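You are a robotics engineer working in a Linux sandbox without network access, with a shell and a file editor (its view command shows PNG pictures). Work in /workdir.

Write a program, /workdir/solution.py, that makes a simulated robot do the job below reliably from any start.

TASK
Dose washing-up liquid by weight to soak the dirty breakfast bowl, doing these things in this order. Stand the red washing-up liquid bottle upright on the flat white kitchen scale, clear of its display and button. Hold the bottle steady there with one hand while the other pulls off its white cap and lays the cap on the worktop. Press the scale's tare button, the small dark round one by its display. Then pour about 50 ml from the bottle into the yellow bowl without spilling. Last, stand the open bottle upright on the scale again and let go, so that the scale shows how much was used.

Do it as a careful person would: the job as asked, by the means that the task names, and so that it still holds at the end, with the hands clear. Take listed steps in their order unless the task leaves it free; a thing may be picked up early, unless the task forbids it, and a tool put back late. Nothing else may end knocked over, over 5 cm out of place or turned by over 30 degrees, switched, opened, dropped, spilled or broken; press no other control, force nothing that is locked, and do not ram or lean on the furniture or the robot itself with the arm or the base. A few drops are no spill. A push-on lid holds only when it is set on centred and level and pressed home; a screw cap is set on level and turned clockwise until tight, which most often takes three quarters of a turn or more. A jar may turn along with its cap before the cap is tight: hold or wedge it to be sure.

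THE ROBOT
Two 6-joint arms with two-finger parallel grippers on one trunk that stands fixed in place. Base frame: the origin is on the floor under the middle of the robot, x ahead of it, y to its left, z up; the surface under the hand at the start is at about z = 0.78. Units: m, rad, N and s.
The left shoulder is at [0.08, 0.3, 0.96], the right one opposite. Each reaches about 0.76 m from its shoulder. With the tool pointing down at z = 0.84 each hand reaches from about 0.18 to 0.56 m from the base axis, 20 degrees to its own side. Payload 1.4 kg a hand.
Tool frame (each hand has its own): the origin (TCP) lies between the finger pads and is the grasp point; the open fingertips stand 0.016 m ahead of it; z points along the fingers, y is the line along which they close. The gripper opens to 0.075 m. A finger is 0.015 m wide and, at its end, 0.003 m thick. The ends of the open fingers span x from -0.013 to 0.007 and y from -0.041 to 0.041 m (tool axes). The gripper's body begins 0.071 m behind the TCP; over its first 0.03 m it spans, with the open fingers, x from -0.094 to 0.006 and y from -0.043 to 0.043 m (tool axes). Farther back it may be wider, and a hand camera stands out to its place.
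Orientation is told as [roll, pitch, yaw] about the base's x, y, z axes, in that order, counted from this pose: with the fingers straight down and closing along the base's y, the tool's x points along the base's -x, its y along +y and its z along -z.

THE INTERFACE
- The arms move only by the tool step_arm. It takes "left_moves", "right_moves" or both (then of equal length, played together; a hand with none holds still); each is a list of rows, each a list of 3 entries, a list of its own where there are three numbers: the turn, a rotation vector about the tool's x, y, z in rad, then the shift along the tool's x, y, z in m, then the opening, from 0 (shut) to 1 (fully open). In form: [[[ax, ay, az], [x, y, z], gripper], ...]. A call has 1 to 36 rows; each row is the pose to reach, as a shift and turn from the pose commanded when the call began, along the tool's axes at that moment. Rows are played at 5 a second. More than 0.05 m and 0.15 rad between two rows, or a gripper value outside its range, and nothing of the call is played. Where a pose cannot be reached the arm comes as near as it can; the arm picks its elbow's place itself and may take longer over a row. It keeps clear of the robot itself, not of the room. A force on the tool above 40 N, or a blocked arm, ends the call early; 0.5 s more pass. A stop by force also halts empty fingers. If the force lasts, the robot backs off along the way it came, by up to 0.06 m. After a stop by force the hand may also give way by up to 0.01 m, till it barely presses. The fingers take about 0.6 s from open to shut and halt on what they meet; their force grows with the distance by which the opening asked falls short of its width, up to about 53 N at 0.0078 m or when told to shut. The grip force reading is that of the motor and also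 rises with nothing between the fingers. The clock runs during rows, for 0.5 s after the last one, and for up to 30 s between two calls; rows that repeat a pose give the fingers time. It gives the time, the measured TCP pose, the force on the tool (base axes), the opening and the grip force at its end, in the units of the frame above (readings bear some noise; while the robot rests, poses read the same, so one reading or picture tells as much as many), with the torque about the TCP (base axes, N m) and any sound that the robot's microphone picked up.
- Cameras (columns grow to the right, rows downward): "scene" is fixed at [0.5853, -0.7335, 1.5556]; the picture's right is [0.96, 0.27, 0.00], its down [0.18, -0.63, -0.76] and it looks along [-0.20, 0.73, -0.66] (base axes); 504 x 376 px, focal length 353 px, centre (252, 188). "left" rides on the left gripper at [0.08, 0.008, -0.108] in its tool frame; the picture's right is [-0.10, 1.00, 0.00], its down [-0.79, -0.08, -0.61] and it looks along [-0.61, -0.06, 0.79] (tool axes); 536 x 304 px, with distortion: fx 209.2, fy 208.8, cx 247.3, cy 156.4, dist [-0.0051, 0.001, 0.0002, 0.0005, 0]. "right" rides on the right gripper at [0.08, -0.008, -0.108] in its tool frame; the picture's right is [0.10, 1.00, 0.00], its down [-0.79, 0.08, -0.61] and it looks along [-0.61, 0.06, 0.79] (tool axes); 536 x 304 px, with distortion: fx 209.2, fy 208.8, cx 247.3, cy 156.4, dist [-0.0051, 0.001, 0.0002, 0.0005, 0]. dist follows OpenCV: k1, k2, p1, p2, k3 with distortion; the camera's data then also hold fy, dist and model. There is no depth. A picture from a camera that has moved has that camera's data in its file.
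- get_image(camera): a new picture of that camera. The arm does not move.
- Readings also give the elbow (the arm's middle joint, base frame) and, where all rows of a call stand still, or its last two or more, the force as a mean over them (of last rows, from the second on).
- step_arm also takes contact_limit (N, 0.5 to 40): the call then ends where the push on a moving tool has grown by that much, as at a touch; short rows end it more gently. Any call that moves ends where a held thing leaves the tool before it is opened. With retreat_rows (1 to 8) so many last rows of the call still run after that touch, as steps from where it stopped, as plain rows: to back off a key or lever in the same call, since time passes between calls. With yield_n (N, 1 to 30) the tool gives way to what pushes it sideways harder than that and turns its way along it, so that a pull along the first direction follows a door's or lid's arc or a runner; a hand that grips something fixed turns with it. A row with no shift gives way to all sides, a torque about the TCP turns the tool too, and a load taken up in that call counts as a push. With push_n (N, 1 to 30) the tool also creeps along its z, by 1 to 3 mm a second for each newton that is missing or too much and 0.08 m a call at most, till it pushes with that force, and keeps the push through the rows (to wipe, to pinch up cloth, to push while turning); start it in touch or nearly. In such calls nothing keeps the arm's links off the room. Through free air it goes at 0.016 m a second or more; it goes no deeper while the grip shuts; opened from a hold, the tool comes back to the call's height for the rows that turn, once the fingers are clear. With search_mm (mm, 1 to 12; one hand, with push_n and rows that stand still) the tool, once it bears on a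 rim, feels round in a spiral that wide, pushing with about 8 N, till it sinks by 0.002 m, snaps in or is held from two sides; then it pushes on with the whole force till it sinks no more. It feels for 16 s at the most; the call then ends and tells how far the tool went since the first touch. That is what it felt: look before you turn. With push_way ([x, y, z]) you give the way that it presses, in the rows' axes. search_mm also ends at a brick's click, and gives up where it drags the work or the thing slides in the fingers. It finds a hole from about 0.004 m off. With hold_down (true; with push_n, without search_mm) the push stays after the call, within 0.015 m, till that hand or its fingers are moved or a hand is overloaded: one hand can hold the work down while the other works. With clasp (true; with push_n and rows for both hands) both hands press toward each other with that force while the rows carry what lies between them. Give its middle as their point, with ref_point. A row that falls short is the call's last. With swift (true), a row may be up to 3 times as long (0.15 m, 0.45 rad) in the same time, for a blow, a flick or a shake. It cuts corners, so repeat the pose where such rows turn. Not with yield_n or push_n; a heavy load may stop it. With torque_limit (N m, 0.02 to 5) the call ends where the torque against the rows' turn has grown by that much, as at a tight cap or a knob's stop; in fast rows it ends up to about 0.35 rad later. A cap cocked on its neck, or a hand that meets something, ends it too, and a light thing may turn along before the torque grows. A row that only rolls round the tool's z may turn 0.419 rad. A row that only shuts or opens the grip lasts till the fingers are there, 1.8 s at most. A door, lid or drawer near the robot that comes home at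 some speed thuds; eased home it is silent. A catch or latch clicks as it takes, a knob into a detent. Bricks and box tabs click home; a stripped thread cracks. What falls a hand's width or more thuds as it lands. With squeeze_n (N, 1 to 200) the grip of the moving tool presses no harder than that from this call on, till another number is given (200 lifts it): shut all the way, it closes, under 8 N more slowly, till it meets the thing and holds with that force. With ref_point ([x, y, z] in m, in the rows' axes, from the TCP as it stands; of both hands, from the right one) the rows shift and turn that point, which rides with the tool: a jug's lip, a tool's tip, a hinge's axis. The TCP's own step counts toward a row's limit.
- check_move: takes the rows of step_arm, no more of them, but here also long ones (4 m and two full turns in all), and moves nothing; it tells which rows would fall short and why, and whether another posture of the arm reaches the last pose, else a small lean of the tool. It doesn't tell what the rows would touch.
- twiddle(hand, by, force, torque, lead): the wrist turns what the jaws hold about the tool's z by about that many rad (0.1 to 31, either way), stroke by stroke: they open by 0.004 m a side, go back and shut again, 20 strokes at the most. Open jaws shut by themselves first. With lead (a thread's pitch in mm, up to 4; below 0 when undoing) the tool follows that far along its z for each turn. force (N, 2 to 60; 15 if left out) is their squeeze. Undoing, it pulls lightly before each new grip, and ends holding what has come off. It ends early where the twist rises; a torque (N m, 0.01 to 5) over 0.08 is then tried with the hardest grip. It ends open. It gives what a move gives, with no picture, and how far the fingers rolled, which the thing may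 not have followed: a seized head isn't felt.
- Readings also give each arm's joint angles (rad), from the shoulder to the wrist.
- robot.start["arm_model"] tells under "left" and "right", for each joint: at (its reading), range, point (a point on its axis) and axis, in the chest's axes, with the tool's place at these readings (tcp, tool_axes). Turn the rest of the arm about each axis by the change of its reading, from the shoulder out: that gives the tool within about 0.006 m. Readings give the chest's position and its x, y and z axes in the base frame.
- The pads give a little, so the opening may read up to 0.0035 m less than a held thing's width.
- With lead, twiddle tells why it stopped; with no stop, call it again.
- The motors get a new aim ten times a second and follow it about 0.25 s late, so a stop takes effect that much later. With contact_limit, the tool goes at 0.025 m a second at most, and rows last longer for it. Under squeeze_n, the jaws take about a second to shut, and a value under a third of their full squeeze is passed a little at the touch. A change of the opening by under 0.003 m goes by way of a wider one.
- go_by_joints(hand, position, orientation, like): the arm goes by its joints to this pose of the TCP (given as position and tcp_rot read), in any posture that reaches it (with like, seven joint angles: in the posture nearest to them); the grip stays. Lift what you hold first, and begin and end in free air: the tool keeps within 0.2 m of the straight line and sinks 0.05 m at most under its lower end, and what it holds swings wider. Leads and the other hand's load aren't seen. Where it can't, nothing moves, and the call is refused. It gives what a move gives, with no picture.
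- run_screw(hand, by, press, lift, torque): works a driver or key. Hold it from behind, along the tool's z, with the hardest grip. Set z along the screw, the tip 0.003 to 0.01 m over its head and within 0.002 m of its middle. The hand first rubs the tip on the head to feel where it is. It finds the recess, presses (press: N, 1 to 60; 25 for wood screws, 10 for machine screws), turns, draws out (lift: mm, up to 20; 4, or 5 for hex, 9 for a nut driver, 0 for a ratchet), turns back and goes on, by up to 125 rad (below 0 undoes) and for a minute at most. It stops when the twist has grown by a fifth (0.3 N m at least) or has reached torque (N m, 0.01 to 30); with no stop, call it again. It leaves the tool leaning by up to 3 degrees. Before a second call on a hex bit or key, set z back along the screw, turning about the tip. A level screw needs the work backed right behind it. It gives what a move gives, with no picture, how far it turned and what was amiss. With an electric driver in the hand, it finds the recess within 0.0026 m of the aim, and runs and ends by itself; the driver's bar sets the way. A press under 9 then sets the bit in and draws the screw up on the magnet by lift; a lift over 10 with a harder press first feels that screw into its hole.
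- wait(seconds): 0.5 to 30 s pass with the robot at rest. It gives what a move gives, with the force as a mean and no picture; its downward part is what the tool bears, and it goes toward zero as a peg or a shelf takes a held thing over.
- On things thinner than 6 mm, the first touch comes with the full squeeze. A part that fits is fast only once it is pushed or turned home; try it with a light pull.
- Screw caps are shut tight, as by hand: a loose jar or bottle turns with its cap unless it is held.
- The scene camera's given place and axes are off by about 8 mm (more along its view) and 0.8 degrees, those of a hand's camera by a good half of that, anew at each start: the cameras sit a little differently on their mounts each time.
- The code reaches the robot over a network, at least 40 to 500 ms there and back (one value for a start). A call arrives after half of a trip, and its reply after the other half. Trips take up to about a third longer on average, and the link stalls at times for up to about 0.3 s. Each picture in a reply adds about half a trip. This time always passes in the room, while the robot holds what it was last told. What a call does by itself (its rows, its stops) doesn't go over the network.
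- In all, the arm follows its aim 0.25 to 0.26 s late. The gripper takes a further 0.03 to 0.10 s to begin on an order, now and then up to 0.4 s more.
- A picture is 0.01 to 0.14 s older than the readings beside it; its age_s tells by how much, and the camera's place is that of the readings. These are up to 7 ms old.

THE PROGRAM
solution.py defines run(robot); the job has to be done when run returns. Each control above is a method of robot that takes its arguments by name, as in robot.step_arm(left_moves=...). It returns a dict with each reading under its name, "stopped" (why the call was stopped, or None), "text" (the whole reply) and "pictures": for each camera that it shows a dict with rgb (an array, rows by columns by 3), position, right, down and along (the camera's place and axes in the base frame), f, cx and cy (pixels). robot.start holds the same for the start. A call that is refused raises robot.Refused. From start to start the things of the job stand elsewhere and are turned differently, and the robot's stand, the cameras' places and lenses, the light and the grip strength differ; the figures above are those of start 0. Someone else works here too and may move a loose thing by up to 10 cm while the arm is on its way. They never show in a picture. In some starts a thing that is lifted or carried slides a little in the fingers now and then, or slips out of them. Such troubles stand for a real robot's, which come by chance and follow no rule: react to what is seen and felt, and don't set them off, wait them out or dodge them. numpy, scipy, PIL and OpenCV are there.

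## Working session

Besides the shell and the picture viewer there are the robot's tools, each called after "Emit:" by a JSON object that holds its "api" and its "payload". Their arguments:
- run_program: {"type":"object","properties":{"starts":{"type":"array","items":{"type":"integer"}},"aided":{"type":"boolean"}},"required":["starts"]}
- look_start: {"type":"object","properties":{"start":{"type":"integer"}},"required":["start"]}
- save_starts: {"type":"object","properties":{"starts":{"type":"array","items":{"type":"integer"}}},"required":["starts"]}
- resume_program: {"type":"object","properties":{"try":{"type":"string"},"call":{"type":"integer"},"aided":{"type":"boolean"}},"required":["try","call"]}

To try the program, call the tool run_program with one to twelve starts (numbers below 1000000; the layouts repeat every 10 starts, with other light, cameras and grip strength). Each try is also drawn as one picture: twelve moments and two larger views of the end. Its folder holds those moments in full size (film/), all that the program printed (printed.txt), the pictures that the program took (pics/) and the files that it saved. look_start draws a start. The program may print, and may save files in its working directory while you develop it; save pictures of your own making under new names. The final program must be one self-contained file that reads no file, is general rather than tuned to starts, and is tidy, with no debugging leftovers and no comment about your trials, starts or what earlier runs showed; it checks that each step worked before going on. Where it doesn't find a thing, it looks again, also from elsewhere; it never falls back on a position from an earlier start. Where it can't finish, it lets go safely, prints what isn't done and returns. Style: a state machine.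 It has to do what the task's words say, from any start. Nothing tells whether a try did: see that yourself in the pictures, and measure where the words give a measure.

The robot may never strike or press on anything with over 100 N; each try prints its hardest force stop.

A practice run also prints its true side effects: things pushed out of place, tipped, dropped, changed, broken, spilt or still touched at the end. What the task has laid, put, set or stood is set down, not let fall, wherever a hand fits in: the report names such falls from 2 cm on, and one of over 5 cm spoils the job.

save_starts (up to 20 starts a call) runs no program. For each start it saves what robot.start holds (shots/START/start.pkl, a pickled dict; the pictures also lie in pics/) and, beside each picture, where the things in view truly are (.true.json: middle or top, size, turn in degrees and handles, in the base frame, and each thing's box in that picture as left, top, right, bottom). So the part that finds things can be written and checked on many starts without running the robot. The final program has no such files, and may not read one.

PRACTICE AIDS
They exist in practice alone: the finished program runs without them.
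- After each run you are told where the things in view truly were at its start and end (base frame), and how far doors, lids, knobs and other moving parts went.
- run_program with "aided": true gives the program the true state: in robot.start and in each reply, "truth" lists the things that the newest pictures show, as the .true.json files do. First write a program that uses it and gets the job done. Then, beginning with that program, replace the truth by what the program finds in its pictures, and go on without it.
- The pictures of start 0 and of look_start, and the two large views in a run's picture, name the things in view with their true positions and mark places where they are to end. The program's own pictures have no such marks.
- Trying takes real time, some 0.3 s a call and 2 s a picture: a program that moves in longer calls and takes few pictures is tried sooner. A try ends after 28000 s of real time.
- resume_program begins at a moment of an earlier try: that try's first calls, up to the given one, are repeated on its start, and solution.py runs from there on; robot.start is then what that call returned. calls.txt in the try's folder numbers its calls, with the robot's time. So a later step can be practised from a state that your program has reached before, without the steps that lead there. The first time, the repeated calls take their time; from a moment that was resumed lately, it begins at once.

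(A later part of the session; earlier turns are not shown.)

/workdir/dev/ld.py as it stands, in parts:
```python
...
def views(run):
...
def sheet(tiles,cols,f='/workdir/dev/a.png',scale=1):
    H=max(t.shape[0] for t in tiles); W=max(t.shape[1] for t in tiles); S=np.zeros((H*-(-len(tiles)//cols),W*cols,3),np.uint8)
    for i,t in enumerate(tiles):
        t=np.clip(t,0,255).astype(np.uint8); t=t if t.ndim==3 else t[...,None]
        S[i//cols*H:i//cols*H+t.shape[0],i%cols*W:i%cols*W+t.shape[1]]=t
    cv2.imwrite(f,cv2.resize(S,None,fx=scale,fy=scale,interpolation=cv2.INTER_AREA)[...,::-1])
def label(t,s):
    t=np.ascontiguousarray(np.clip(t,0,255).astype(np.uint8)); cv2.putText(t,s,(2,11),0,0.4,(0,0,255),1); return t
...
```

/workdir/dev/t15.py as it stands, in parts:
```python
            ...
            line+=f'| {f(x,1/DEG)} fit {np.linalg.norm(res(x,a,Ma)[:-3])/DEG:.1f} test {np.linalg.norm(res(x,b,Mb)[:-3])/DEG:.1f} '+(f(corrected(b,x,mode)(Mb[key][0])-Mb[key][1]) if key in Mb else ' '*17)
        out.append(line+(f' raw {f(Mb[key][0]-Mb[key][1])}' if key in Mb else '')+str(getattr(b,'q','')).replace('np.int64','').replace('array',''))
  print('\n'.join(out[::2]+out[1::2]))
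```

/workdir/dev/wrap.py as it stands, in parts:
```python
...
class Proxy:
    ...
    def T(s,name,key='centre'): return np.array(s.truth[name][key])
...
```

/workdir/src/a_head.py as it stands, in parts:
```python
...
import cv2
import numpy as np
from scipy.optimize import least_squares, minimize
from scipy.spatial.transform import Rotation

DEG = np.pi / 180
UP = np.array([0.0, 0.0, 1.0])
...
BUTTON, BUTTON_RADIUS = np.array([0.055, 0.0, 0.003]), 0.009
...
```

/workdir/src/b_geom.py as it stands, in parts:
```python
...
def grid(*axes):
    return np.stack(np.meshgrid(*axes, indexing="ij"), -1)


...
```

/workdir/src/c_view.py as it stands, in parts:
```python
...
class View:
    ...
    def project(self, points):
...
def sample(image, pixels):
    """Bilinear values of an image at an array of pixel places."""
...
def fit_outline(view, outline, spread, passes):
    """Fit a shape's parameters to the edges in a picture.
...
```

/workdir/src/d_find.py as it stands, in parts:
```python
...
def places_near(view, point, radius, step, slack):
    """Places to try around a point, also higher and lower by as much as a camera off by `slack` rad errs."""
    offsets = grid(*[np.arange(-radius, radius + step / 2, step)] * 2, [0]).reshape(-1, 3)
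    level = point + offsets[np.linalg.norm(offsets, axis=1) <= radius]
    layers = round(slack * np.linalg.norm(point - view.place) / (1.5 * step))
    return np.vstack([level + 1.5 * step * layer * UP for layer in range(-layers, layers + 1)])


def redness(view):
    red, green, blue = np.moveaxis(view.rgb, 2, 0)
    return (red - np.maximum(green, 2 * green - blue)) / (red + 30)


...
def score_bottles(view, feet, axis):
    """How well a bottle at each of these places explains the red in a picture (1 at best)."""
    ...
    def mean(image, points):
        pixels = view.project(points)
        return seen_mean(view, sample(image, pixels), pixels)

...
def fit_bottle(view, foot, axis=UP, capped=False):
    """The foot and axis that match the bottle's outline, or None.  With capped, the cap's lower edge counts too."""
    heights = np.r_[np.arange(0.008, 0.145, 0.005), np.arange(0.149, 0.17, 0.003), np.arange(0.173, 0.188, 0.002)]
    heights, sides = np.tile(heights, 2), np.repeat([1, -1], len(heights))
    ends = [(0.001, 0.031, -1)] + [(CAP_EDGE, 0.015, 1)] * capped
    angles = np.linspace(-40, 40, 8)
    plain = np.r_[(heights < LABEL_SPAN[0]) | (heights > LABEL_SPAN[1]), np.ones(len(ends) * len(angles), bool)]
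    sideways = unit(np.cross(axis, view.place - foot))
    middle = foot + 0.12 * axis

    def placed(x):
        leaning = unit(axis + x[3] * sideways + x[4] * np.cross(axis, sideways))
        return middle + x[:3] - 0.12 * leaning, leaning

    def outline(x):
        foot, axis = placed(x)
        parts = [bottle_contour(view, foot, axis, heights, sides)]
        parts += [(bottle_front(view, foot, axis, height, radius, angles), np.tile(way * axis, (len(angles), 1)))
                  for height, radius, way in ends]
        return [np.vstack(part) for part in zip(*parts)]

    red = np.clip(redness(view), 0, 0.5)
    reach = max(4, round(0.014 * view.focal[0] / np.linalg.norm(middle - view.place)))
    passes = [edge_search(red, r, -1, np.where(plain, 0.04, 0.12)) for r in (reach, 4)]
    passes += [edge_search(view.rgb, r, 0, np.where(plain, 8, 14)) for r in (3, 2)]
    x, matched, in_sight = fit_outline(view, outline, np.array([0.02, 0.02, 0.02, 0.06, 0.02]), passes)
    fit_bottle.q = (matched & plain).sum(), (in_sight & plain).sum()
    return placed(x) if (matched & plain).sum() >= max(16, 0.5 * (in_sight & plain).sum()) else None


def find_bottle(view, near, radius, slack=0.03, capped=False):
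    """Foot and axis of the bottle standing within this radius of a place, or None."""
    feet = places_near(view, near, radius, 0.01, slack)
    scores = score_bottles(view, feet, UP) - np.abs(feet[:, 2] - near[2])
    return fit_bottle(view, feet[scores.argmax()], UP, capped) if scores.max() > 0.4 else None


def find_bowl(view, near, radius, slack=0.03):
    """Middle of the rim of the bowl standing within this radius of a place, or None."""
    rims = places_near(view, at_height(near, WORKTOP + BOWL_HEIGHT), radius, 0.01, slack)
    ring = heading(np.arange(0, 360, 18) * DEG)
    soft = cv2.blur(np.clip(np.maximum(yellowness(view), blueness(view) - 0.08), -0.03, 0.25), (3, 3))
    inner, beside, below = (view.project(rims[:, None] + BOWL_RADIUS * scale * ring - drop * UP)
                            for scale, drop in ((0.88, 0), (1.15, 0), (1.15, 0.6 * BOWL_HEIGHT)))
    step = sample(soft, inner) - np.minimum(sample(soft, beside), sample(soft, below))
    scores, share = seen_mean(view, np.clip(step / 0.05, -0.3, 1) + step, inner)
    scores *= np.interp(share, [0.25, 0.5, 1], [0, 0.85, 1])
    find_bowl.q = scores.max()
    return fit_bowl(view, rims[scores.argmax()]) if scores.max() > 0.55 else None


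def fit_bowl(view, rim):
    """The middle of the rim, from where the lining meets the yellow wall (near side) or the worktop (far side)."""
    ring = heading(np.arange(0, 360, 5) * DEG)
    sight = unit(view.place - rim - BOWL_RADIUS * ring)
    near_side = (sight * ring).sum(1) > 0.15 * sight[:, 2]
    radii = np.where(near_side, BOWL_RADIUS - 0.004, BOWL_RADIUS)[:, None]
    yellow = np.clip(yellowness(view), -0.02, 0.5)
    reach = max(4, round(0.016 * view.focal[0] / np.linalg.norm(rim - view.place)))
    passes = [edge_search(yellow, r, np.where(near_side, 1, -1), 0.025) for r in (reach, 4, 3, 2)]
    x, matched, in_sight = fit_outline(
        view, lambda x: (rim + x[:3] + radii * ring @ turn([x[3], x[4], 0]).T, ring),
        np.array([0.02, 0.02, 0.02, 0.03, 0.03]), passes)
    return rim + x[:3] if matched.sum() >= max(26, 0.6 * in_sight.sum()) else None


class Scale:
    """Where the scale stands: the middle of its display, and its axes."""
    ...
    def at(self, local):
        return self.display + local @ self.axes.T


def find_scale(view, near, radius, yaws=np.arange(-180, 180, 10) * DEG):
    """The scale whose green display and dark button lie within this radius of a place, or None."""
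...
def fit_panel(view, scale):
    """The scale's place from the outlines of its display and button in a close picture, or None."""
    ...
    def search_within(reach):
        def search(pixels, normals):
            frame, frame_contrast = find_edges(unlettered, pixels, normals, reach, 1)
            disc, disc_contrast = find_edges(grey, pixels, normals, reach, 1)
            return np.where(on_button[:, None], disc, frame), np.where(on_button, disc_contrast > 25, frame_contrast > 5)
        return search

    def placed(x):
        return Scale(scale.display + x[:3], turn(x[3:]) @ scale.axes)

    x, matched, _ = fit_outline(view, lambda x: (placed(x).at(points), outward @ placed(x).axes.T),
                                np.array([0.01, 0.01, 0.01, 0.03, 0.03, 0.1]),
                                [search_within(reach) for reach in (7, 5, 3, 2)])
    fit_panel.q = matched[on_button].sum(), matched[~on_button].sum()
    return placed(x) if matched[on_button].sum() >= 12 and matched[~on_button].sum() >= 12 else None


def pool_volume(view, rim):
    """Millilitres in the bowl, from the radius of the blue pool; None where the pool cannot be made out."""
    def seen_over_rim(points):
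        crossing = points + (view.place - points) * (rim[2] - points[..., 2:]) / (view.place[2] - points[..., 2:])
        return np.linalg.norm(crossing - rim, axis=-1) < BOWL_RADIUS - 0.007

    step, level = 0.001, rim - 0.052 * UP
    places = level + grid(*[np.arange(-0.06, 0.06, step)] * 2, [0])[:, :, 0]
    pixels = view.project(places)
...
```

```bash
cd /workdir
cat > dev/t18.py <<'E'
exec(open('/workdir/dev/ld.py').read())
import PIL; print(PIL.__version__)
from PIL import ImageFont
try: print(ImageFont.load_default(40).getname())
except Exception as e: print(e)
tiles=[]
for run in ('005_start14','007_start14'):
    for v in views(run):
        tag=v.d.get('tag',v.d.get('call'))
        print(run,v.n,v.cam,tag)
        if v.cam!='scene' and v.n<116: tiles.append(label(v.rgb*(1-0.3*v.hidden[...,None]),f'{v.n} {v.cam} {tag}'))
sheet(tiles,5,scale=0.7)
E
python3 dev/t18.py | tr '\n' ';'
```

```text
12.3.0;('Aileron', 'Regular');005_start14 4 left img left survey;005_start14 6 right img right survey;005_start14 7 scene img scene ;005_start14 10 left img left servo;005_start14 13 left img left servo;005_start14 31 left img left servo;005_start14 34 left img left servo;005_start14 35 right img right weight;005_start14 36 scene img scene ;005_start14 44 right img right servo;005_start14 47 right img right servo;005_start14 50 right img right atcap;005_start14 57 right img right capoff;005_start14 59 right img right capoff;005_start14 60 scene img scene ;005_start14 62 right img right spot;005_start14 70 right img right laid;005_start14 74 left img left open;005_start14 75 scene img scene ;007_start14 78 right img right tare0;007_start14 81 right img right tare1;007_start14 87 right img right tare2;007_start14 89 right img right tare3;007_start14 91 right img right tare3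;007_start14 94 right img right tare4;007_start14 96 right img right tare5;007_start14 100 right img right servo;007_start14 103 right img right servo;007_start14 106 right img right held;007_start14 112 left img left pour;007_start14 113 scene img scene ;007_start14 114 right img right ;007_start14 116 left img left pour;007_start14 118 left img left pour;007_start14 120 left img left pour;007_start14 122 left img left pour;007_start14 124 left img left pour;007_start14 126 left img left pour;007_start14 128 left img left pour;007_start14 129 scene img scene ;007_start14 130 right img right ;007_start14 132 left img left ;
```

View /workdir/dev/a.png

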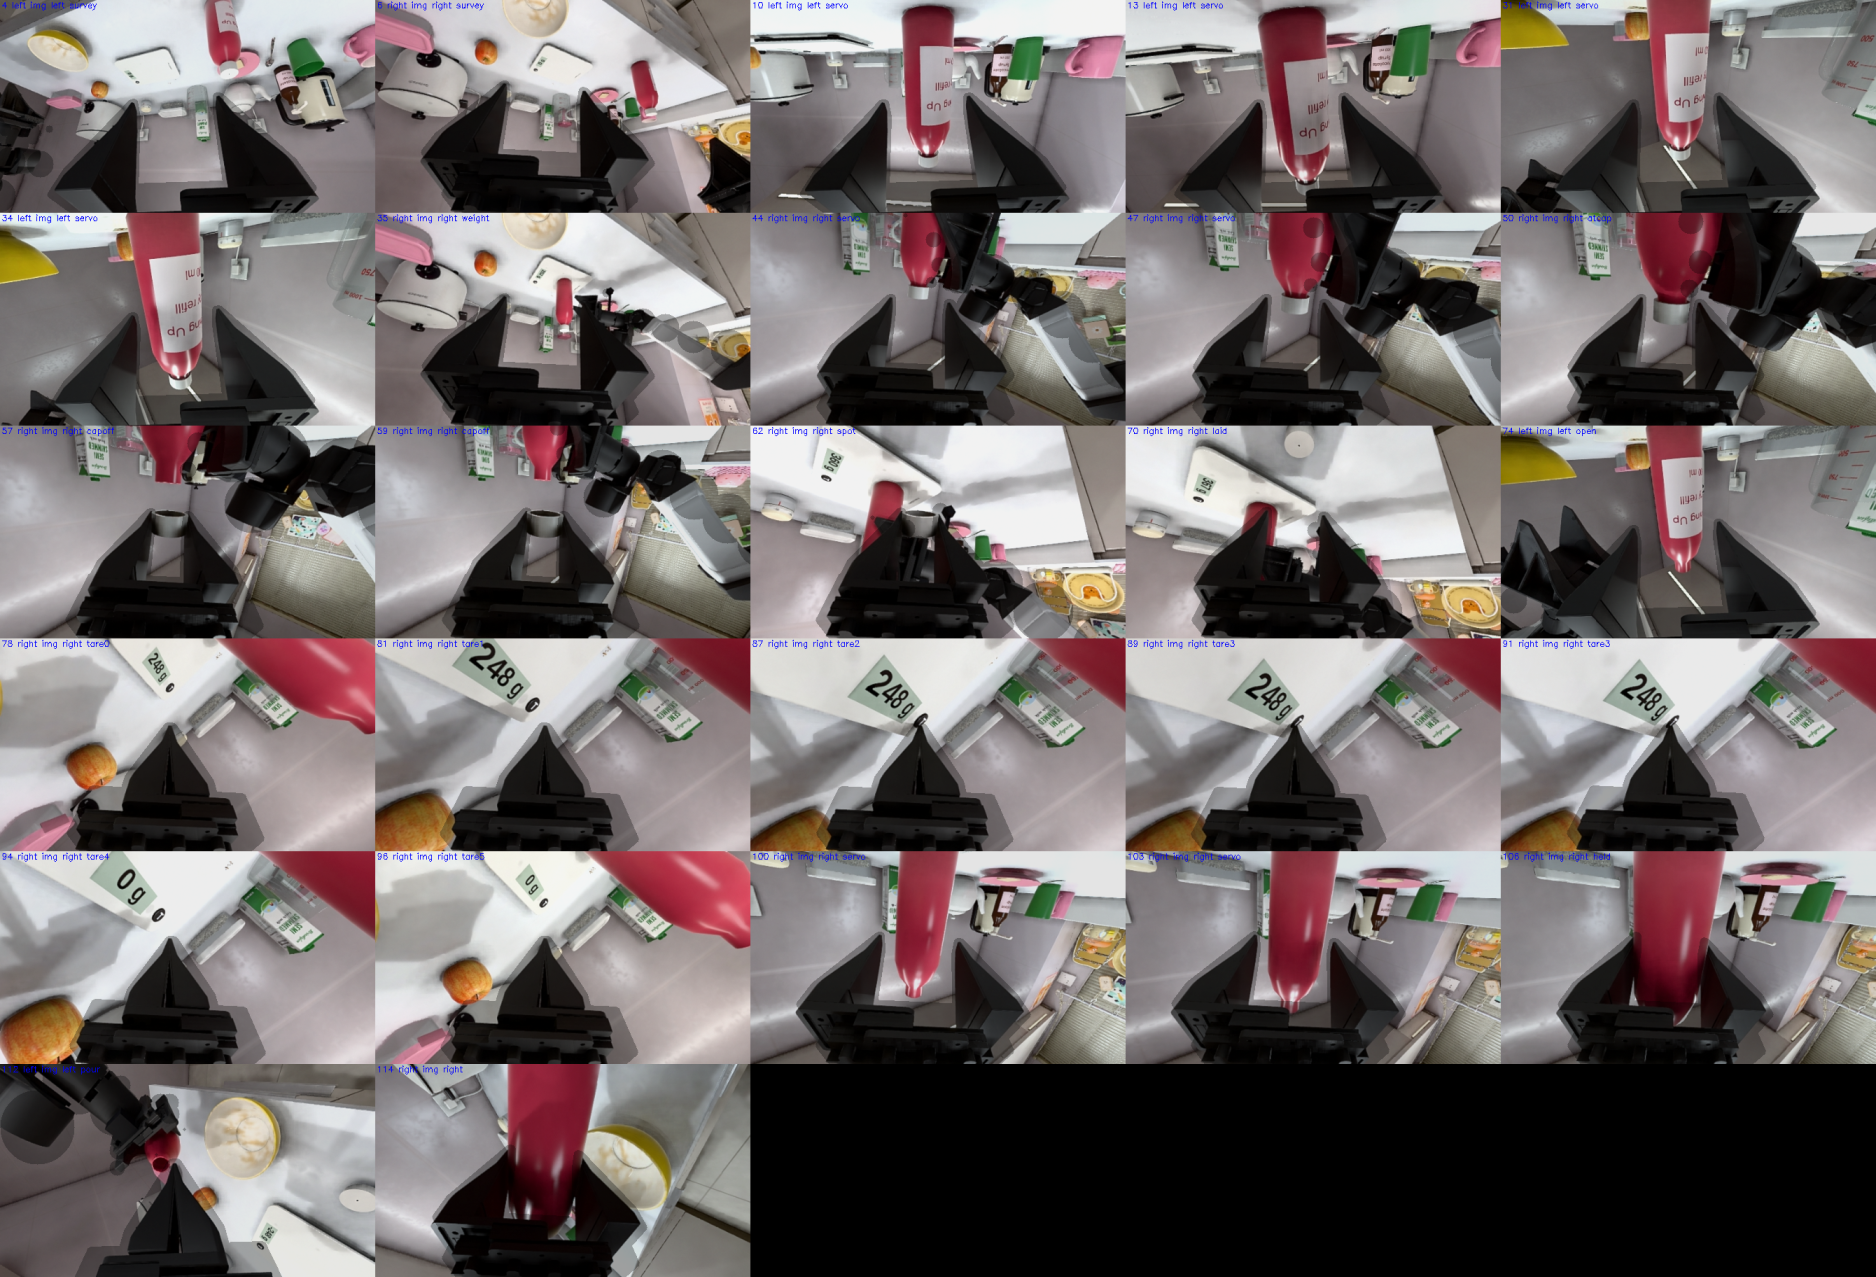

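```bash
cd /workdir && cat > dev/t18.py <<'E'
exec(open('/workdir/dev/ld.py').read())
V={v.n:v for run in ('005_start14','007_start14') for v in views(run)}
rng=np.random.default_rng(0); tiles=[]
for n,true,h,capped in ((10,(.476,.284,.78),.09,0),(13,(.476,.284,.78),.09,0),(31,(.637,.03,.798),.095,0),(34,(.637,.03,.798),.095,0),(44,(.638,.031,.798),.207,1),(47,(.638,.031,.798),.207,1),(50,(.638,.031,.798),.207,1),(74,(.637,.033,.798),.1,0),(100,(.637,.033,.798),.105,0),(103,(.637,.033,.798),.105,0),(106,(.637,.033,.798),.105,0)):
    v=V[n]; p,R=v.tool; true=np.array(true)
    for k in range(3):
        t=time.time(); near=true+rng.uniform(-1,1,3)*[.03,.03,.012]; r=find_bottle(v,near,.12 if not capped else .05,slack=.07,capped=bool(capped))
        if r is None: print(n,'none',getattr(fit_bottle,'q',0)); continue
        print(n,'err',((r[0]+h*r[1]-true-h*UP)*1e3).round(1),'tilt',(r[1][:2]/DEG).round(1),'tool',((R.T@(r[0]+h*r[1]-p))*1e3).round(1),fit_bottle.q,round(time.time()-t,2))
    img=label(v.rgb,str(n)); P,E,U,x=fit_outline.dbg
    for a,u in zip(P,U): cv2.circle(img,(int(a[0]+.5),int(a[1]+.5)),1,(0,255,0) if u else (0,0,255),-1)
    tiles.append(img)
for n in (78,81,87,94,96):
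    v=V[n]; p,R=v.tool; true=np.array([.64,-.076,.798])
    for k in range(3):
        near=true+rng.uniform(-1,1,3)*[.02,.02,0]; s=find_scale(v,near,.06,np.arange(-10,11,5)*DEG)
        s2=s and fit_panel(v,s)
        s3=fit_panel(v,Scale(true+rng.uniform(-1,1,3)*.003,np.eye(3)))
        print(n,round(float(find_scale.score),2),s and (s.display-true).round(3),s2 and (s2.at(BUTTON)-true-BUTTON).round(4),s3 and (s3.at(BUTTON)-true-BUTTON).round(4),fit_panel.q)
    img=label(v.rgb,str(n)); P,E,U,x=fit_outline.dbg
    for a,u in zip(P,U): cv2.circle(img,(int(a[0]+.5),int(a[1]+.5)),1,(0,255,0) if u else (0,0,255),-1)
    tiles.append(img)
sheet(tiles,4,scale=0.85)
E
python3 dev/t18.py | sed 's/np.int64//g'
```

```text
10 err [-0.4  0.9 -0.2] tilt [-0.4 -4.6] tool [-20.2   1.   87.2] ((48), (54)) 0.06
10 err [-0.6  1.  -1. ] tilt [-1.1 -4.5] tool [-19.4   1.   87.4] ((43), (54)) 0.06
10 err [-0.6  1.  -0.1] tilt [-0.2 -4.6] tool [-20.2   1.   87. ] ((47), (54)) 0.06
13 err [-1.5 -1.2 -0.5] tilt [-0.1 -4.5] tool [-19.   -3.2  41.6] ((39), (54)) 0.06
13 none ((4), (21))
13 none ((9), (19))
31 err [4.3 2.9 1. ] tilt [-4.4 -2.4] tool [-4.8  3.8 70. ] ((38), (43)) 0.05
31 err [4.4 2.9 1.1] tilt [-4.4 -2.4] tool [-4.8  3.8 70.1] ((37), (43)) 0.06
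31 err [4.5 2.7 0.9] tilt [-4.5 -2.1] tool [-4.7  3.8 70.4] ((39), (44)) 0.06
34 none ((7), (16))
34 err [ 3.9 -0.5 -0.1] tilt [-4.4 -1.9] tool [-7.9 -3.5 47.2] ((41), (45)) 0.08
34 none ((41), (45))
44 err [17.5 17.8  2.3] tilt [0.6 0.1] tool [-40.1  -2.  126.3] ((28), (32)) 0.09
44 err [ 0.7 -1.7  0.1] tilt [ 0.5 -2.2] tool [-30.3  -1.6 102.5] ((32), (33)) 0.07
44 err [10.7 10.4  1.4] tilt [ 0.6 -0.6] tool [-36.3  -1.6 117. ] ((26), (31)) 0.07
47 err [ 1.6 -0.6  1.3] tilt [ 1.7 -2.4] tool [-13.8  -1.5  39.7] ((26), (33)) 0.07
47 err [ 1.5 -0.6  1.3] tilt [ 1.7 -2.1] tool [-13.7  -1.3  39.7] ((30), (33)) 0.06
47 err [ 1.5 -0.8  1.3] tilt [ 1.6 -2.4] tool [-13.7  -1.4  39.5] ((28), (33)) 0.05
50 err [ 0.9 -0.3  2.1] tilt [ 1.2 -2.5] tool [ 0.4 -1.   1.5] ((28), (35)) 0.06
50 err [ 1.1 -0.1  2.2] tilt [ 1.3 -2.5] tool [ 0.2 -1.   1.8] ((29), (35)) 0.05
50 err [ 0.9 -0.3  2.1] tilt [ 1.3 -2.5] tool [ 0.4 -1.   1.5] ((28), (35)) 0.06
74 err [4.8 1.9 1.6] tilt [-4.5 -2. ] tool [-14.4   2.6  93.1] ((39), (45)) 0.06
74 err [4.8 1.7 1.7] tilt [-4.5 -1.9] tool [-14.5   2.5  93.3] ((39), (45)) 0.05
74 err [4.7 1.9 1.6] tilt [-4.5 -2. ] tool [-14.3   2.6  93.1] ((38), (45)) 0.05
100 err [1.4 2.9 5.3] tilt [ 1.2 -0.5] tool [-14.8   1.4  71.3] ((37), (42)) 0.06
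100 err [1.5 2.9 5.4] tilt [ 1.2 -0.5] tool [-15.    1.4  71.4] ((37), (42)) 0.06
100 err [1.5 2.9 5.3] tilt [ 1.2 -0.5] tool [-14.9   1.3  71.4] ((37), (42)) 0.06
103 err [1.  3.8 5.9] tilt [ 1.5 -0.5] tool [-9.7  2.2 43.6] ((34), (40)) 0.07
103 err [1.2 3.9 6.1] tilt [ 1.3 -0.5] tool [-10.    2.2  43.7] ((34), (40)) 0.06
103 err [1.2 3.9 5.9] tilt [ 1.2 -0.6] tool [-9.7  2.2 43.8] ((34), (40)) 0.06
106 none ((5), (6))
106 none ((6), (7))
106 none ((4), (7))
78 0.76 [0.005 0.002 0.   ] [0.0033 0.0003 0.0011] [0.0029 0.0003 0.0012] ((23), (36))
78 0.77 [0.006 0.001 0.   ] [0.0034 0.0003 0.0011] [0.0024 0.0003 0.0017] ((23), (36))
78 0.76 [0.006 0.003 0.   ] [0.0031 0.0004 0.0012] [0.0035 0.0003 0.0009] ((23), (36))
81 0.63 [0.005 0.005 0.   ] [ 0.0024  0.006  -0.    ] None ((10), (16))
81 0.6 [0.006 0.005 0.   ] [0.0023 0.0059 0.    ] None ((5), (12))
81 0.55 None None [0.002  0.006  0.0009] ((15), (18))
87 0.67 [0.004 0.007 0.   ] None None ((5), (8))
87 0.7 [0.002 0.005 0.   ] None None ((3), (15))
87 0.67 [0.002 0.006 0.   ] None None ((1), (4))
94 0.64 [0.004 0.006 0.   ] [0.0007 0.0053 0.0018] None ((5), (15))
94 0.67 [0.004 0.004 0.   ] [0.0009 0.0052 0.0017] [0.0008 0.0052 0.0018] ((13), (33))
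94 0.64 [0.005 0.006 0.   ] [0.0023 0.0053 0.0004] [0.0017 0.0054 0.0013] ((18), (16))
96 0.77 [0.006 0.002 0.   ] [0.0023 0.0004 0.0018] [0.0024 0.0004 0.0018] ((24), (36))
96 0.76 [0.004 0.002 0.   ] [0.0026 0.0003 0.0017] [0.0025 0.0003 0.0018] ((24), (36))
96 0.77 [ 0.005 -0.     0.   ] [0.0021 0.0002 0.0019] [0.0023 0.0004 0.0018] ((24), (36))
```

View /workdir/dev/a.png

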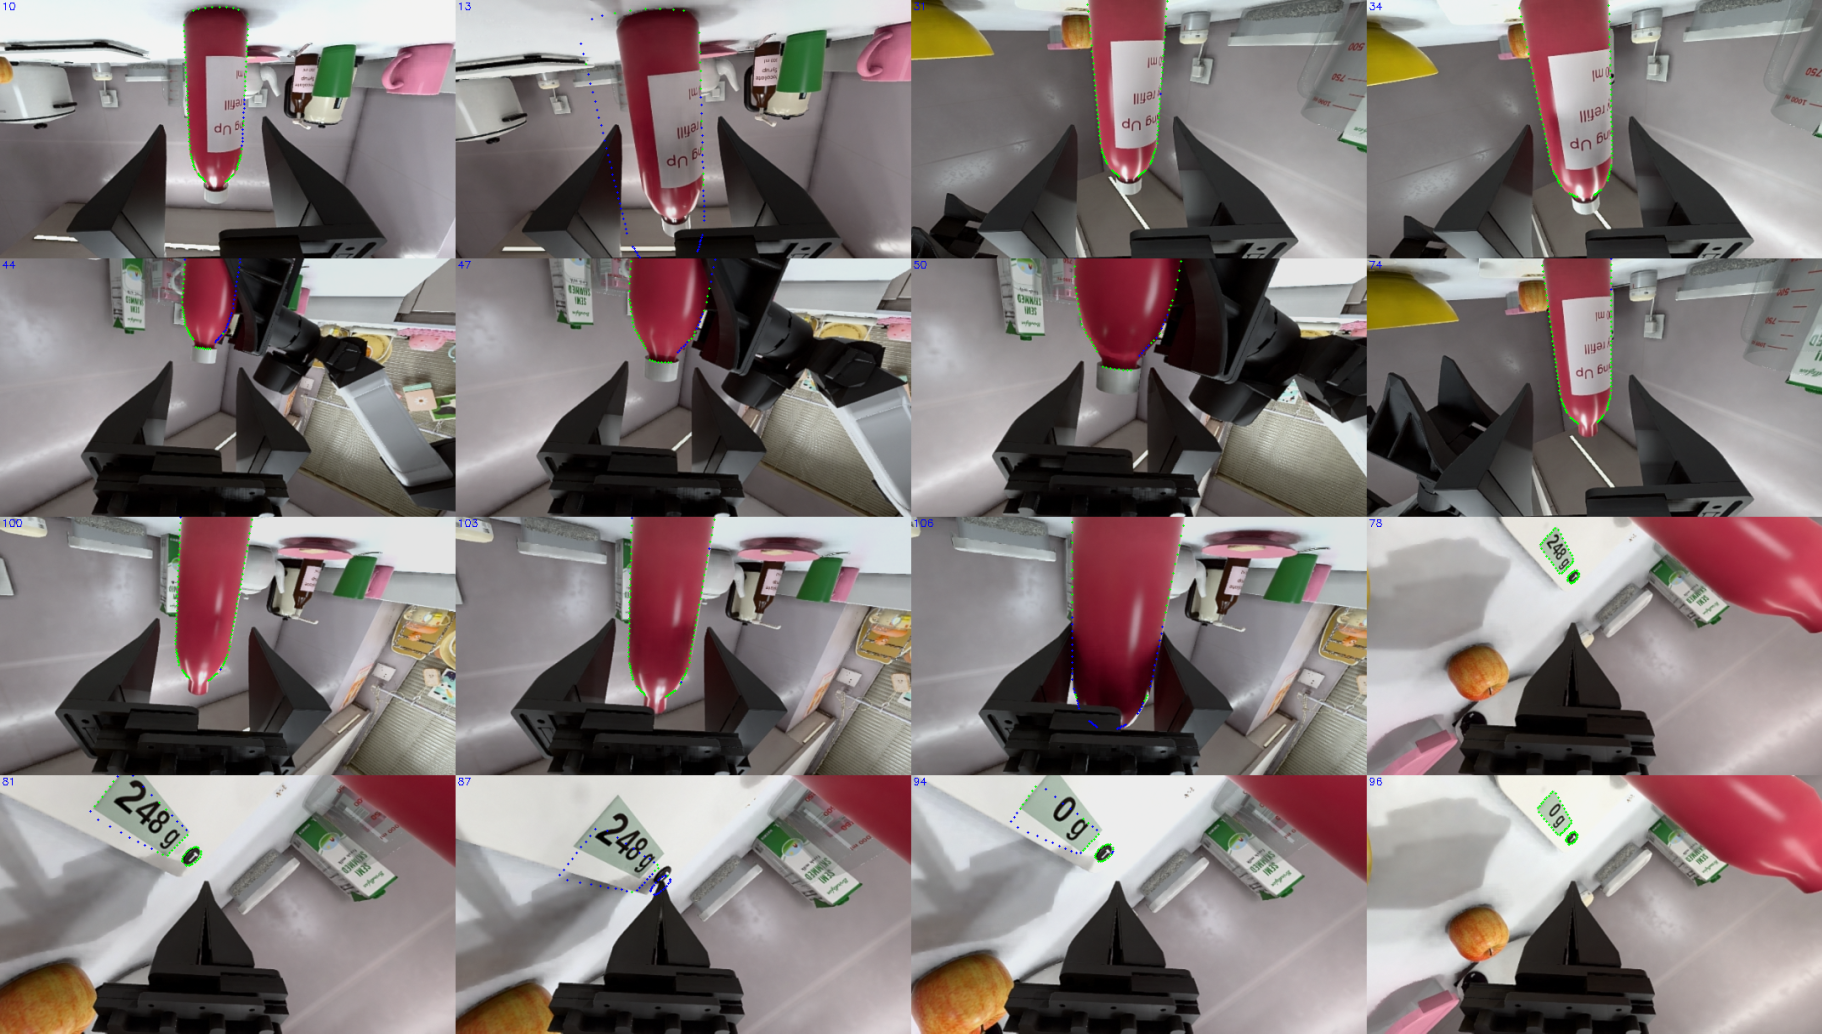

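```bash
cd /workdir && python3 - <<'E'
import re
s=open('src/d_find.py').read()
s=s.replace('''def redness(view):''','''def best_fit(fit, places, scores, least):
    """Fit a shape at each of the few best-scoring places that lie apart, and keep the fit that meets most edges."""
    fits, scores = [(0, None)], scores.copy()
    while len(fits) < 5 and scores.max() > least:
        place = places[scores.argmax()]
        scores[np.linalg.norm(places - place, axis=1) < 0.018] = 0
        fits.append(fit(place))
    return max(fits, key=lambda found: found[0])[1]


def redness(view):''')
s=s.replace('''    """The foot and axis that match the bottle's outline, or None.  With capped, the cap's lower edge counts too."""''','''    """How many edges the bottle's outline meets, and its foot and axis.  With capped, the cap's edge counts too."""''')
s=s.replace("for r in (reach, 4)]","for r in (reach, reach, 4)]")
s=s.replace("np.array([0.02, 0.02, 0.02, 0.06, 0.02]), passes)","np.array([0.02, 0.02, 0.02, 0.06, 0.04]), passes)")
s=s.replace('''    fit_bottle.q = (matched & plain).sum(), (in_sight & plain).sum()
    return placed(x) if (matched & plain).sum() >= max(16, 0.5 * (in_sight & plain).sum()) else None
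''','''    if (matched & plain).sum() < max(16, 0.5 * (in_sight & plain).sum()):
        return 0, None
    return matched.sum() + (matched & plain).sum(), placed(x)
''')
a=s.index('def find_bottle'); b=s.index('def find_bowl')
s=s[:a]+'''def find_bottle(view, near, radius, slack=0.03, axis=UP, capped=False):
    """Foot and axis of the bottle that has its foot within this radius of a place, or None."""
    feet = places_near(view, near, radius, 0.01, slack)
    scores = score_bottles(view, feet, axis) - np.abs(feet[:, 2] - near[2])
    scores += 0.5 * (scores > 0.4) * (np.linalg.norm(feet - near, axis=1) < 0.015)
    return best_fit(lambda foot: fit_bottle(view, foot, axis, capped), feet, scores, 0.4)


'''+s[b:]
s=s.replace('''    find_bowl.q = scores.max()
    return fit_bowl(view, rims[scores.argmax()]) if scores.max() > 0.55 else None
''','''    return best_fit(lambda rim: fit_bowl(view, rim), rims, scores, 0.55)
''')
s=s.replace('''    """The middle of the rim, from where the lining meets the yellow wall (near side) or the worktop (far side)."""''','''    """How many edges the rim meets, and its middle.  The lining meets the yellow wall near by, the worktop beyond."""''')
s=s.replace("for r in (reach, 4, 3, 2)]\n    x, matched, in_sight","for r in (reach, reach, 4, 3, 2)]\n    x, matched, in_sight")
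s=s.replace("    return rim + x[:3] if matched.sum() >= max(26, 0.6 * in_sight.sum()) else None","    return (matched.sum(), rim + x[:3]) if matched.sum() >= max(26, 0.6 * in_sight.sum()) else (0, None)")
s=s.replace('''    x, matched, _ = fit_outline(view, lambda x: (placed(x).at(points), outward @ placed(x).axes.T),
                                np.array([0.01, 0.01, 0.01, 0.03, 0.03, 0.1]),
                                [search_within(reach) for reach in (7, 5, 3, 2)])''','''    wide = max(6, round(0.005 * view.focal[0] / np.linalg.norm(scale.display - view.place)))
    x, matched, _ = fit_outline(view, lambda x: (placed(x).at(points), outward @ placed(x).axes.T),
                                np.array([0.01, 0.01, 0.01, 0.05, 0.05, 0.1]),
                                [search_within(reach) for reach in (wide, wide, 6, 4, 3, 2)])''')
open('src/d_find.py','w').write(s)
E
sed -i 's/,fit_bottle.q,round/,round/' dev/t18.py; python3 dev/t18.py | sed 's/np.int64//g' | awk 'NR<=18 || NR>33'
cat > dev/t19.py <<'E'
exec(open('/workdir/dev/ld.py').read())
from PIL import ImageFont,Image,ImageDraw
V={v.n:v for v in views('007_start14')}; tiles=[]
def rect(v,s,k=6):
    xs=np.arange(-32*k,32*k)/k*1e-3; ys=-np.arange(-14*k,14*k)/k*1e-3
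    return sample(v.rgb,v.project(s.at(grid(xs,ys,[0])[:,:,0].transpose(1,0,2))))
for n,v in [(n,V[n]) for n in (78,81,94,96)]+[(v.n,v) for v in views('009_start14')[-1:]]:
    s=find_scale(v,np.array([.64,-.076,.798]),.06,np.arange(-10,11,5)*DEG); s=s and fit_panel(v,s)
    if s: tiles.append(label(rect(v,s),str(n)))
v=V[87]; s=Scale(np.array([.642,-.070,.799]),fit_panel(V[81],find_scale(V[81],np.array([.64,-.076,.798]),.06,np.arange(-10,11,5)*DEG)).axes); tiles.append(rect(v,s))
for t in ('248 g','0 g','-51 g','3679'):
    im=Image.new('L',(384,168),200); ImageDraw.Draw(im).text((192,84),t,font=ImageFont.load_default(118),anchor='mm',fill=0,stroke_width=2); tiles.append(np.array(im))
sheet(tiles,3)
E
python3 dev/t19.py
```

```text
10 err [-1.4  1.1 -1.8] tilt [-1.2 -4.4] tool [-18.3   1.2  86.9] 0.24
10 err [-0.4  0.9 -0.2] tilt [-0.4 -4.5] tool [-20.2   0.9  87.3] 0.24
10 err [-0.3  0.9 -0.2] tilt [-0.4 -4.5] tool [-20.2   1.   87.3] 0.18
13 err [-2.5 -1.  -0.2] tilt [-0.9 -4.4] tool [-19.   -3.1  40.4] 0.08
13 err [-1.5 -1.2 -0.6] tilt [-0.2 -4.5] tool [-19.   -3.2  41.6] 0.36
13 err [-10.8  -3.3   1.4] tilt [ 2.1 -4.9] tool [-18.4  -5.5  32.1] 0.33
31 err [4.3 3.  1. ] tilt [-4.4 -2.4] tool [-4.6  3.8 70. ] 0.07
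31 err [4.3 3.  1. ] tilt [-4.4 -2.3] tool [-4.7  3.8 70. ] 0.2
31 err [4.3 3.  1. ] tilt [-4.4 -2.3] tool [-4.7  3.8 70.1] 0.19
34 err [ 3.7 -0.2  0.1] tilt [-4.2 -2.4] tool [-8.  -3.4 46.8] 0.21
34 err [ 3.7 -0.2 -0.5] tilt [-4.4 -2. ] tool [-7.5 -3.5 46.9] 0.08
34 none 0
44 err [-1.9 -3.9  0.4] tilt [-1.6 -4.1] tool [-29.5  -1.   99.3] 0.31
44 err [-1.8 -3.6  0.5] tilt [-1.6 -4. ] tool [-29.7  -1.   99.5] 0.29
44 err [-1.9 -4.   0.4] tilt [-1.7 -4.1] tool [-29.5  -1.   99.1] 0.33
47 err [ 0.1 -2.1  1.2] tilt [ 0.4 -3.5] tool [-13.2  -1.2  37.7] 0.31
47 err [ 0.  -2.3  1.2] tilt [ 0.3 -3.7] tool [-13.1  -1.3  37.5] 0.32
47 err [ 0.7 -1.6  1.3] tilt [ 0.9 -3.1] tool [-13.4  -1.4  38.4] 0.32
78 0.76 [0.005 0.002 0.   ] [0.0032 0.0003 0.0012] [0.003  0.0003 0.0013] ((23), (36))
78 0.77 [0.006 0.001 0.   ] [0.0031 0.0003 0.0012] [0.0026 0.0003 0.0015] ((23), (36))
78 0.76 [0.006 0.003 0.   ] [0.0031 0.0004 0.0012] [0.0033 0.0003 0.0011] ((23), (36))
81 0.63 [0.005 0.005 0.   ] [0.0009 0.0059 0.0014] [0.0008 0.006  0.0015] ((13), (31))
81 0.6 [0.006 0.005 0.   ] [0.0008 0.006  0.0015] [0.0006 0.0059 0.0016] ((13), (31))
81 0.55 None None [0.0009 0.0059 0.0014] ((13), (32))
87 0.67 [0.004 0.007 0.   ] None None ((8), (7))
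87 0.7 [0.002 0.005 0.   ] None None ((11), (36))
87 0.67 [0.002 0.006 0.   ] None None ((2), (2))
94 0.64 [0.004 0.006 0.   ] [0.0007 0.0053 0.0018] [ 0.0102  0.0049 -0.0036] ((24), (12))
94 0.67 [0.004 0.004 0.   ] [0.0009 0.0052 0.0017] [0.0007 0.0052 0.0018] ((14), (33))
94 0.64 [0.005 0.006 0.   ] [0.0009 0.0052 0.0017] [0.0007 0.0052 0.0018] ((14), (33))
96 0.77 [0.006 0.002 0.   ] [0.0024 0.0003 0.0017] [0.002  0.0003 0.002 ] ((24), (36))
96 0.76 [0.004 0.002 0.   ] [0.0023 0.0003 0.0018] [0.0021 0.0002 0.0019] ((24), (36))
96 0.77 [ 0.005 -0.     0.   ] [0.0024 0.0002 0.0018] [0.0022 0.0003 0.0019] ((24), (36))
```

View /workdir/dev/a.png

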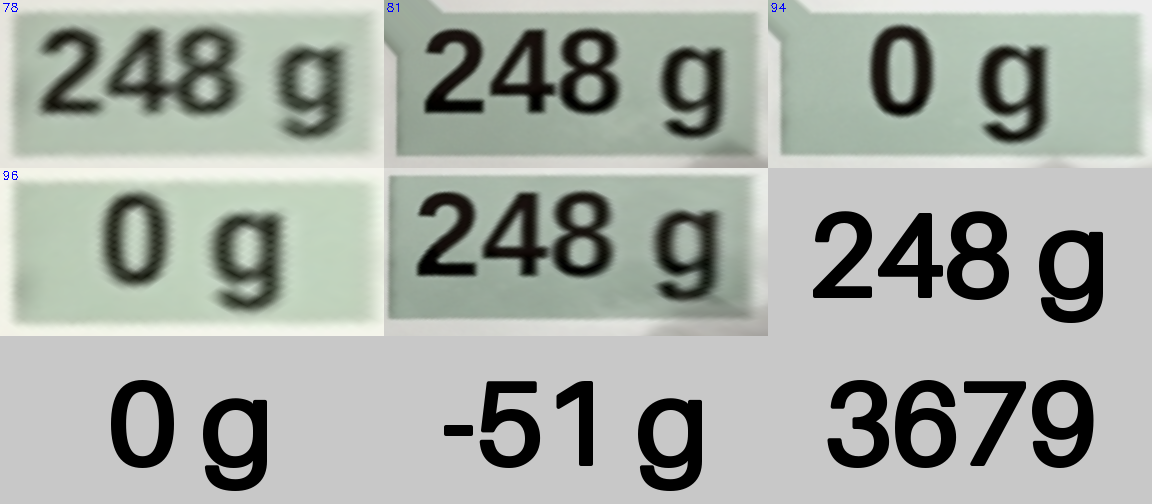

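```bash
cd /workdir && python3 - <<'E'
s=open('src/d_find.py').read()
s=s.replace('''def pool_volume(view, rim):''','''def read_display(view, scale):
    """The grams on the display, or None where it shows no number from -150 to 9."""
    places = 0.00025 * grid(np.arange(-120, 120), -np.arange(-48, 48), [0])[:, :, 0].swapaxes(0, 1)
    ink = -sample(view.rgb.mean(2), view.project(scale.at(places)))
    ink = np.maximum(ink, np.percentile(ink, 40))
    font = ImageFont.load_default(80)

    def likeness(grams):
        text, sheet = f"{grams} g", Image.new("L", (216, 82))
        widths = np.array([{"-": 28, " ": 23, "g": 51}.get(letter, 47) for letter in text])
        for letter, middle in zip(text, np.cumsum(widths) - (widths + widths.sum() - sheet.width) / 2):
            ImageDraw.Draw(sheet).text((middle, 59), letter, 255, font, anchor="ms", stroke_width=2)
        pattern = cv2.GaussianBlur(np.asarray(sheet, np.float32), (0, 0), 3)
        return cv2.matchTemplate(ink, pattern, cv2.TM_CCOEFF_NORMED).max()

    score, grams = max((likeness(grams), grams) for grams in range(-150, 10))
    read_display.q = sorted((round(float(likeness(g)), 3), g) for g in range(-150, 10))[-3:]
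    return grams if score > 0.7 else None


def pool_volume(view, rim):''')
open('src/d_find.py','w').write(s)
s=open('src/a_head.py').read()
s=s.replace("import numpy as np\n","import numpy as np\nfrom PIL import Image, ImageDraw, ImageFont\n")
open('src/a_head.py','w').write(s)
E
cat > dev/t19.py <<'E'
exec(open('/workdir/dev/ld.py').read())
V={v.n:v for r in ('005_start14','007_start14') for v in views(r)}; tiles=[]
for n in (78,81,94,96):
    v=V[n]; s=find_scale(v,np.array([.64,-.076,.798]),.06,np.arange(-10,11,5)*DEG); s=s and fit_panel(v,s)
    t=time.time(); print(n,read_display(v,s),read_display.q,time.time()-t)
for n,true in ((13,(.476,.284,.78)),(34,(.637,.03,.798))):
    v=V[n]; feet=places_near(v,np.array(true),.05,.01,.07); sc=score_bottles(v,feet,UP); i=np.argsort(-sc)[:5]; print(n,sc[i],(feet[i]-true).tolist())
for run,G in (('009_start14',{117:0,119:1,121:4,123:9,125:18,127:30,129:39,131:44,133:51,135:56,137:62,139:66,141:70,143:75,145:80,147:87,149:94,151:101,153:101}),('008_start14',{152:24,154:42,156:57,158:57,160:57,162:57,164:57,166:57,168:57})):
  for v in views(run):
    if v.n in G and v.cam=='left':
        rim=find_bowl(v,np.array([.436,-.183,0]),.05,.06); pool_volume.q=None
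        if rim is None: print(v.n,'none'); continue
        pool_volume(v,rim); print(v.n,G[v.n],'t',v.d['state'].get('time_s'),rim,np.array(pool_volume.q))
        c=v.project(rim).astype(int); tiles.append(label(cv2.resize(v.rgb[max(0,c[1]-70):c[1]+70,c[0]-70:c[0]+70],None,fx=1.6,fy=1.6),f'{v.n} {G[v.n]}'))
sheet(tiles,8)
E
python3 dev/t19.py | cut -c1-200
```

```text
78 -148 [(0.738, -145), (0.757, -146), (0.759, -148)] 0.37542724609375
81 None [(0.676, -148), (0.683, -146), (0.692, -48)] 0.373676061630249
94 0 [(0.861, 9), (0.874, 6), (0.894, 0)] 0.37524890899658203
96 0 [(0.898, 9), (0.91, 6), (0.927, 0)] 0.3715400695800781
13 [0.5267 0.5267 0.5247 0.5239 0.4991] [[-0.03999999999999998, 0.0, 0.015000000000000013], [-0.03999999999999998, 0.020000000000000018, 0.015000000000000013], [-0.030000000000000027, 0.0, 0.015000000
34 [0.4225 0.3124 0.2808 0.2481 0.2449] [[0.010000000000000009, -0.019999999999999997, 0.015000000000000013], [0.020000000000000018, -0.03, 0.015000000000000013], [0.010000000000000009, -0.03, 0.01500
117 0 t None [ 0.447  -0.188   0.8534] None
119 1 t None [ 0.4471 -0.1882  0.8534] [0.0061 0.     0.    ]
121 4 t None [ 0.4473 -0.1882  0.8532] [0.0184 0.     0.    ]
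123 9 t None [ 0.4471 -0.1878  0.8535] [0.0256 0.     0.    ]
125 18 t None [ 0.4472 -0.188   0.8533] [ 0.0354  0.0352 58.    ]
127 30 t None [ 0.4472 -0.188   0.8534] [ 0.0391  0.0389 49.    ]
129 39 t None [ 0.4471 -0.1877  0.8539] [ 0.0411  0.0412 47.    ]
131 44 t None [ 0.4477 -0.1879  0.8533] [ 0.0428  0.0428 46.    ]
133 51 t None [ 0.4474 -0.1881  0.8534] [ 0.0432  0.0431 46.    ]
135 56 t None [ 0.4475 -0.188   0.8532] [ 0.0432  0.0429 44.    ]
137 62 t None [ 0.4475 -0.1882  0.8533] [ 0.0465  0.0468 45.    ]
139 66 t None [ 0.4476 -0.1882  0.8529] [ 0.0456  0.0489 42.    ]
141 70 t None [ 0.4475 -0.1881  0.8536] [ 0.0497  0.0508 38.    ]
143 75 t None [ 0.4476 -0.1883  0.8535] [ 0.0504  0.0515 41.    ]
145 80 t None [ 0.4476 -0.1882  0.8536] [ 0.051   0.0521 41.    ]
147 87 t None [ 0.4474 -0.1876  0.8543] [ 0.0516  0.053  41.    ]
149 94 t None [ 0.4477 -0.188   0.8536] [ 0.0523  0.0538 39.    ]
151 101 t None [ 0.4476 -0.1877  0.854 ] [ 0.0527  0.0546 40.    ]
153 101 t None [ 0.4474 -0.1876  0.8542] [ 0.0502  0.0533 41.    ]
152 24 t None [ 0.4474 -0.1874  0.854 ] [ 0.0403  0.0359 47.    ]
154 42 t None [ 0.4476 -0.1878  0.8533] [ 0.0421  0.042  47.    ]
156 57 t None [ 0.4469 -0.1873  0.855 ] [ 0.0451  0.0452 47.    ]
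158 57 t None [ 0.4479 -0.188   0.854 ] [ 0.0436  0.0471 43.    ]
160 57 t None [ 0.4475 -0.1875  0.8538] [ 0.0439  0.0471 42.    ]
162 57 t None [ 0.4483 -0.1879  0.8527] [ 0.0442  0.0472 41.    ]
164 57 t None [ 0.4477 -0.1874  0.8538] [ 0.0444  0.0471 42.    ]
166 57 t None [ 0.4477 -0.1875  0.8538] [ 0.0439  0.047  41.    ]
168 57 t None [ 0.448  -0.1873  0.8537] [ 0.044   0.0471 42.    ]
```

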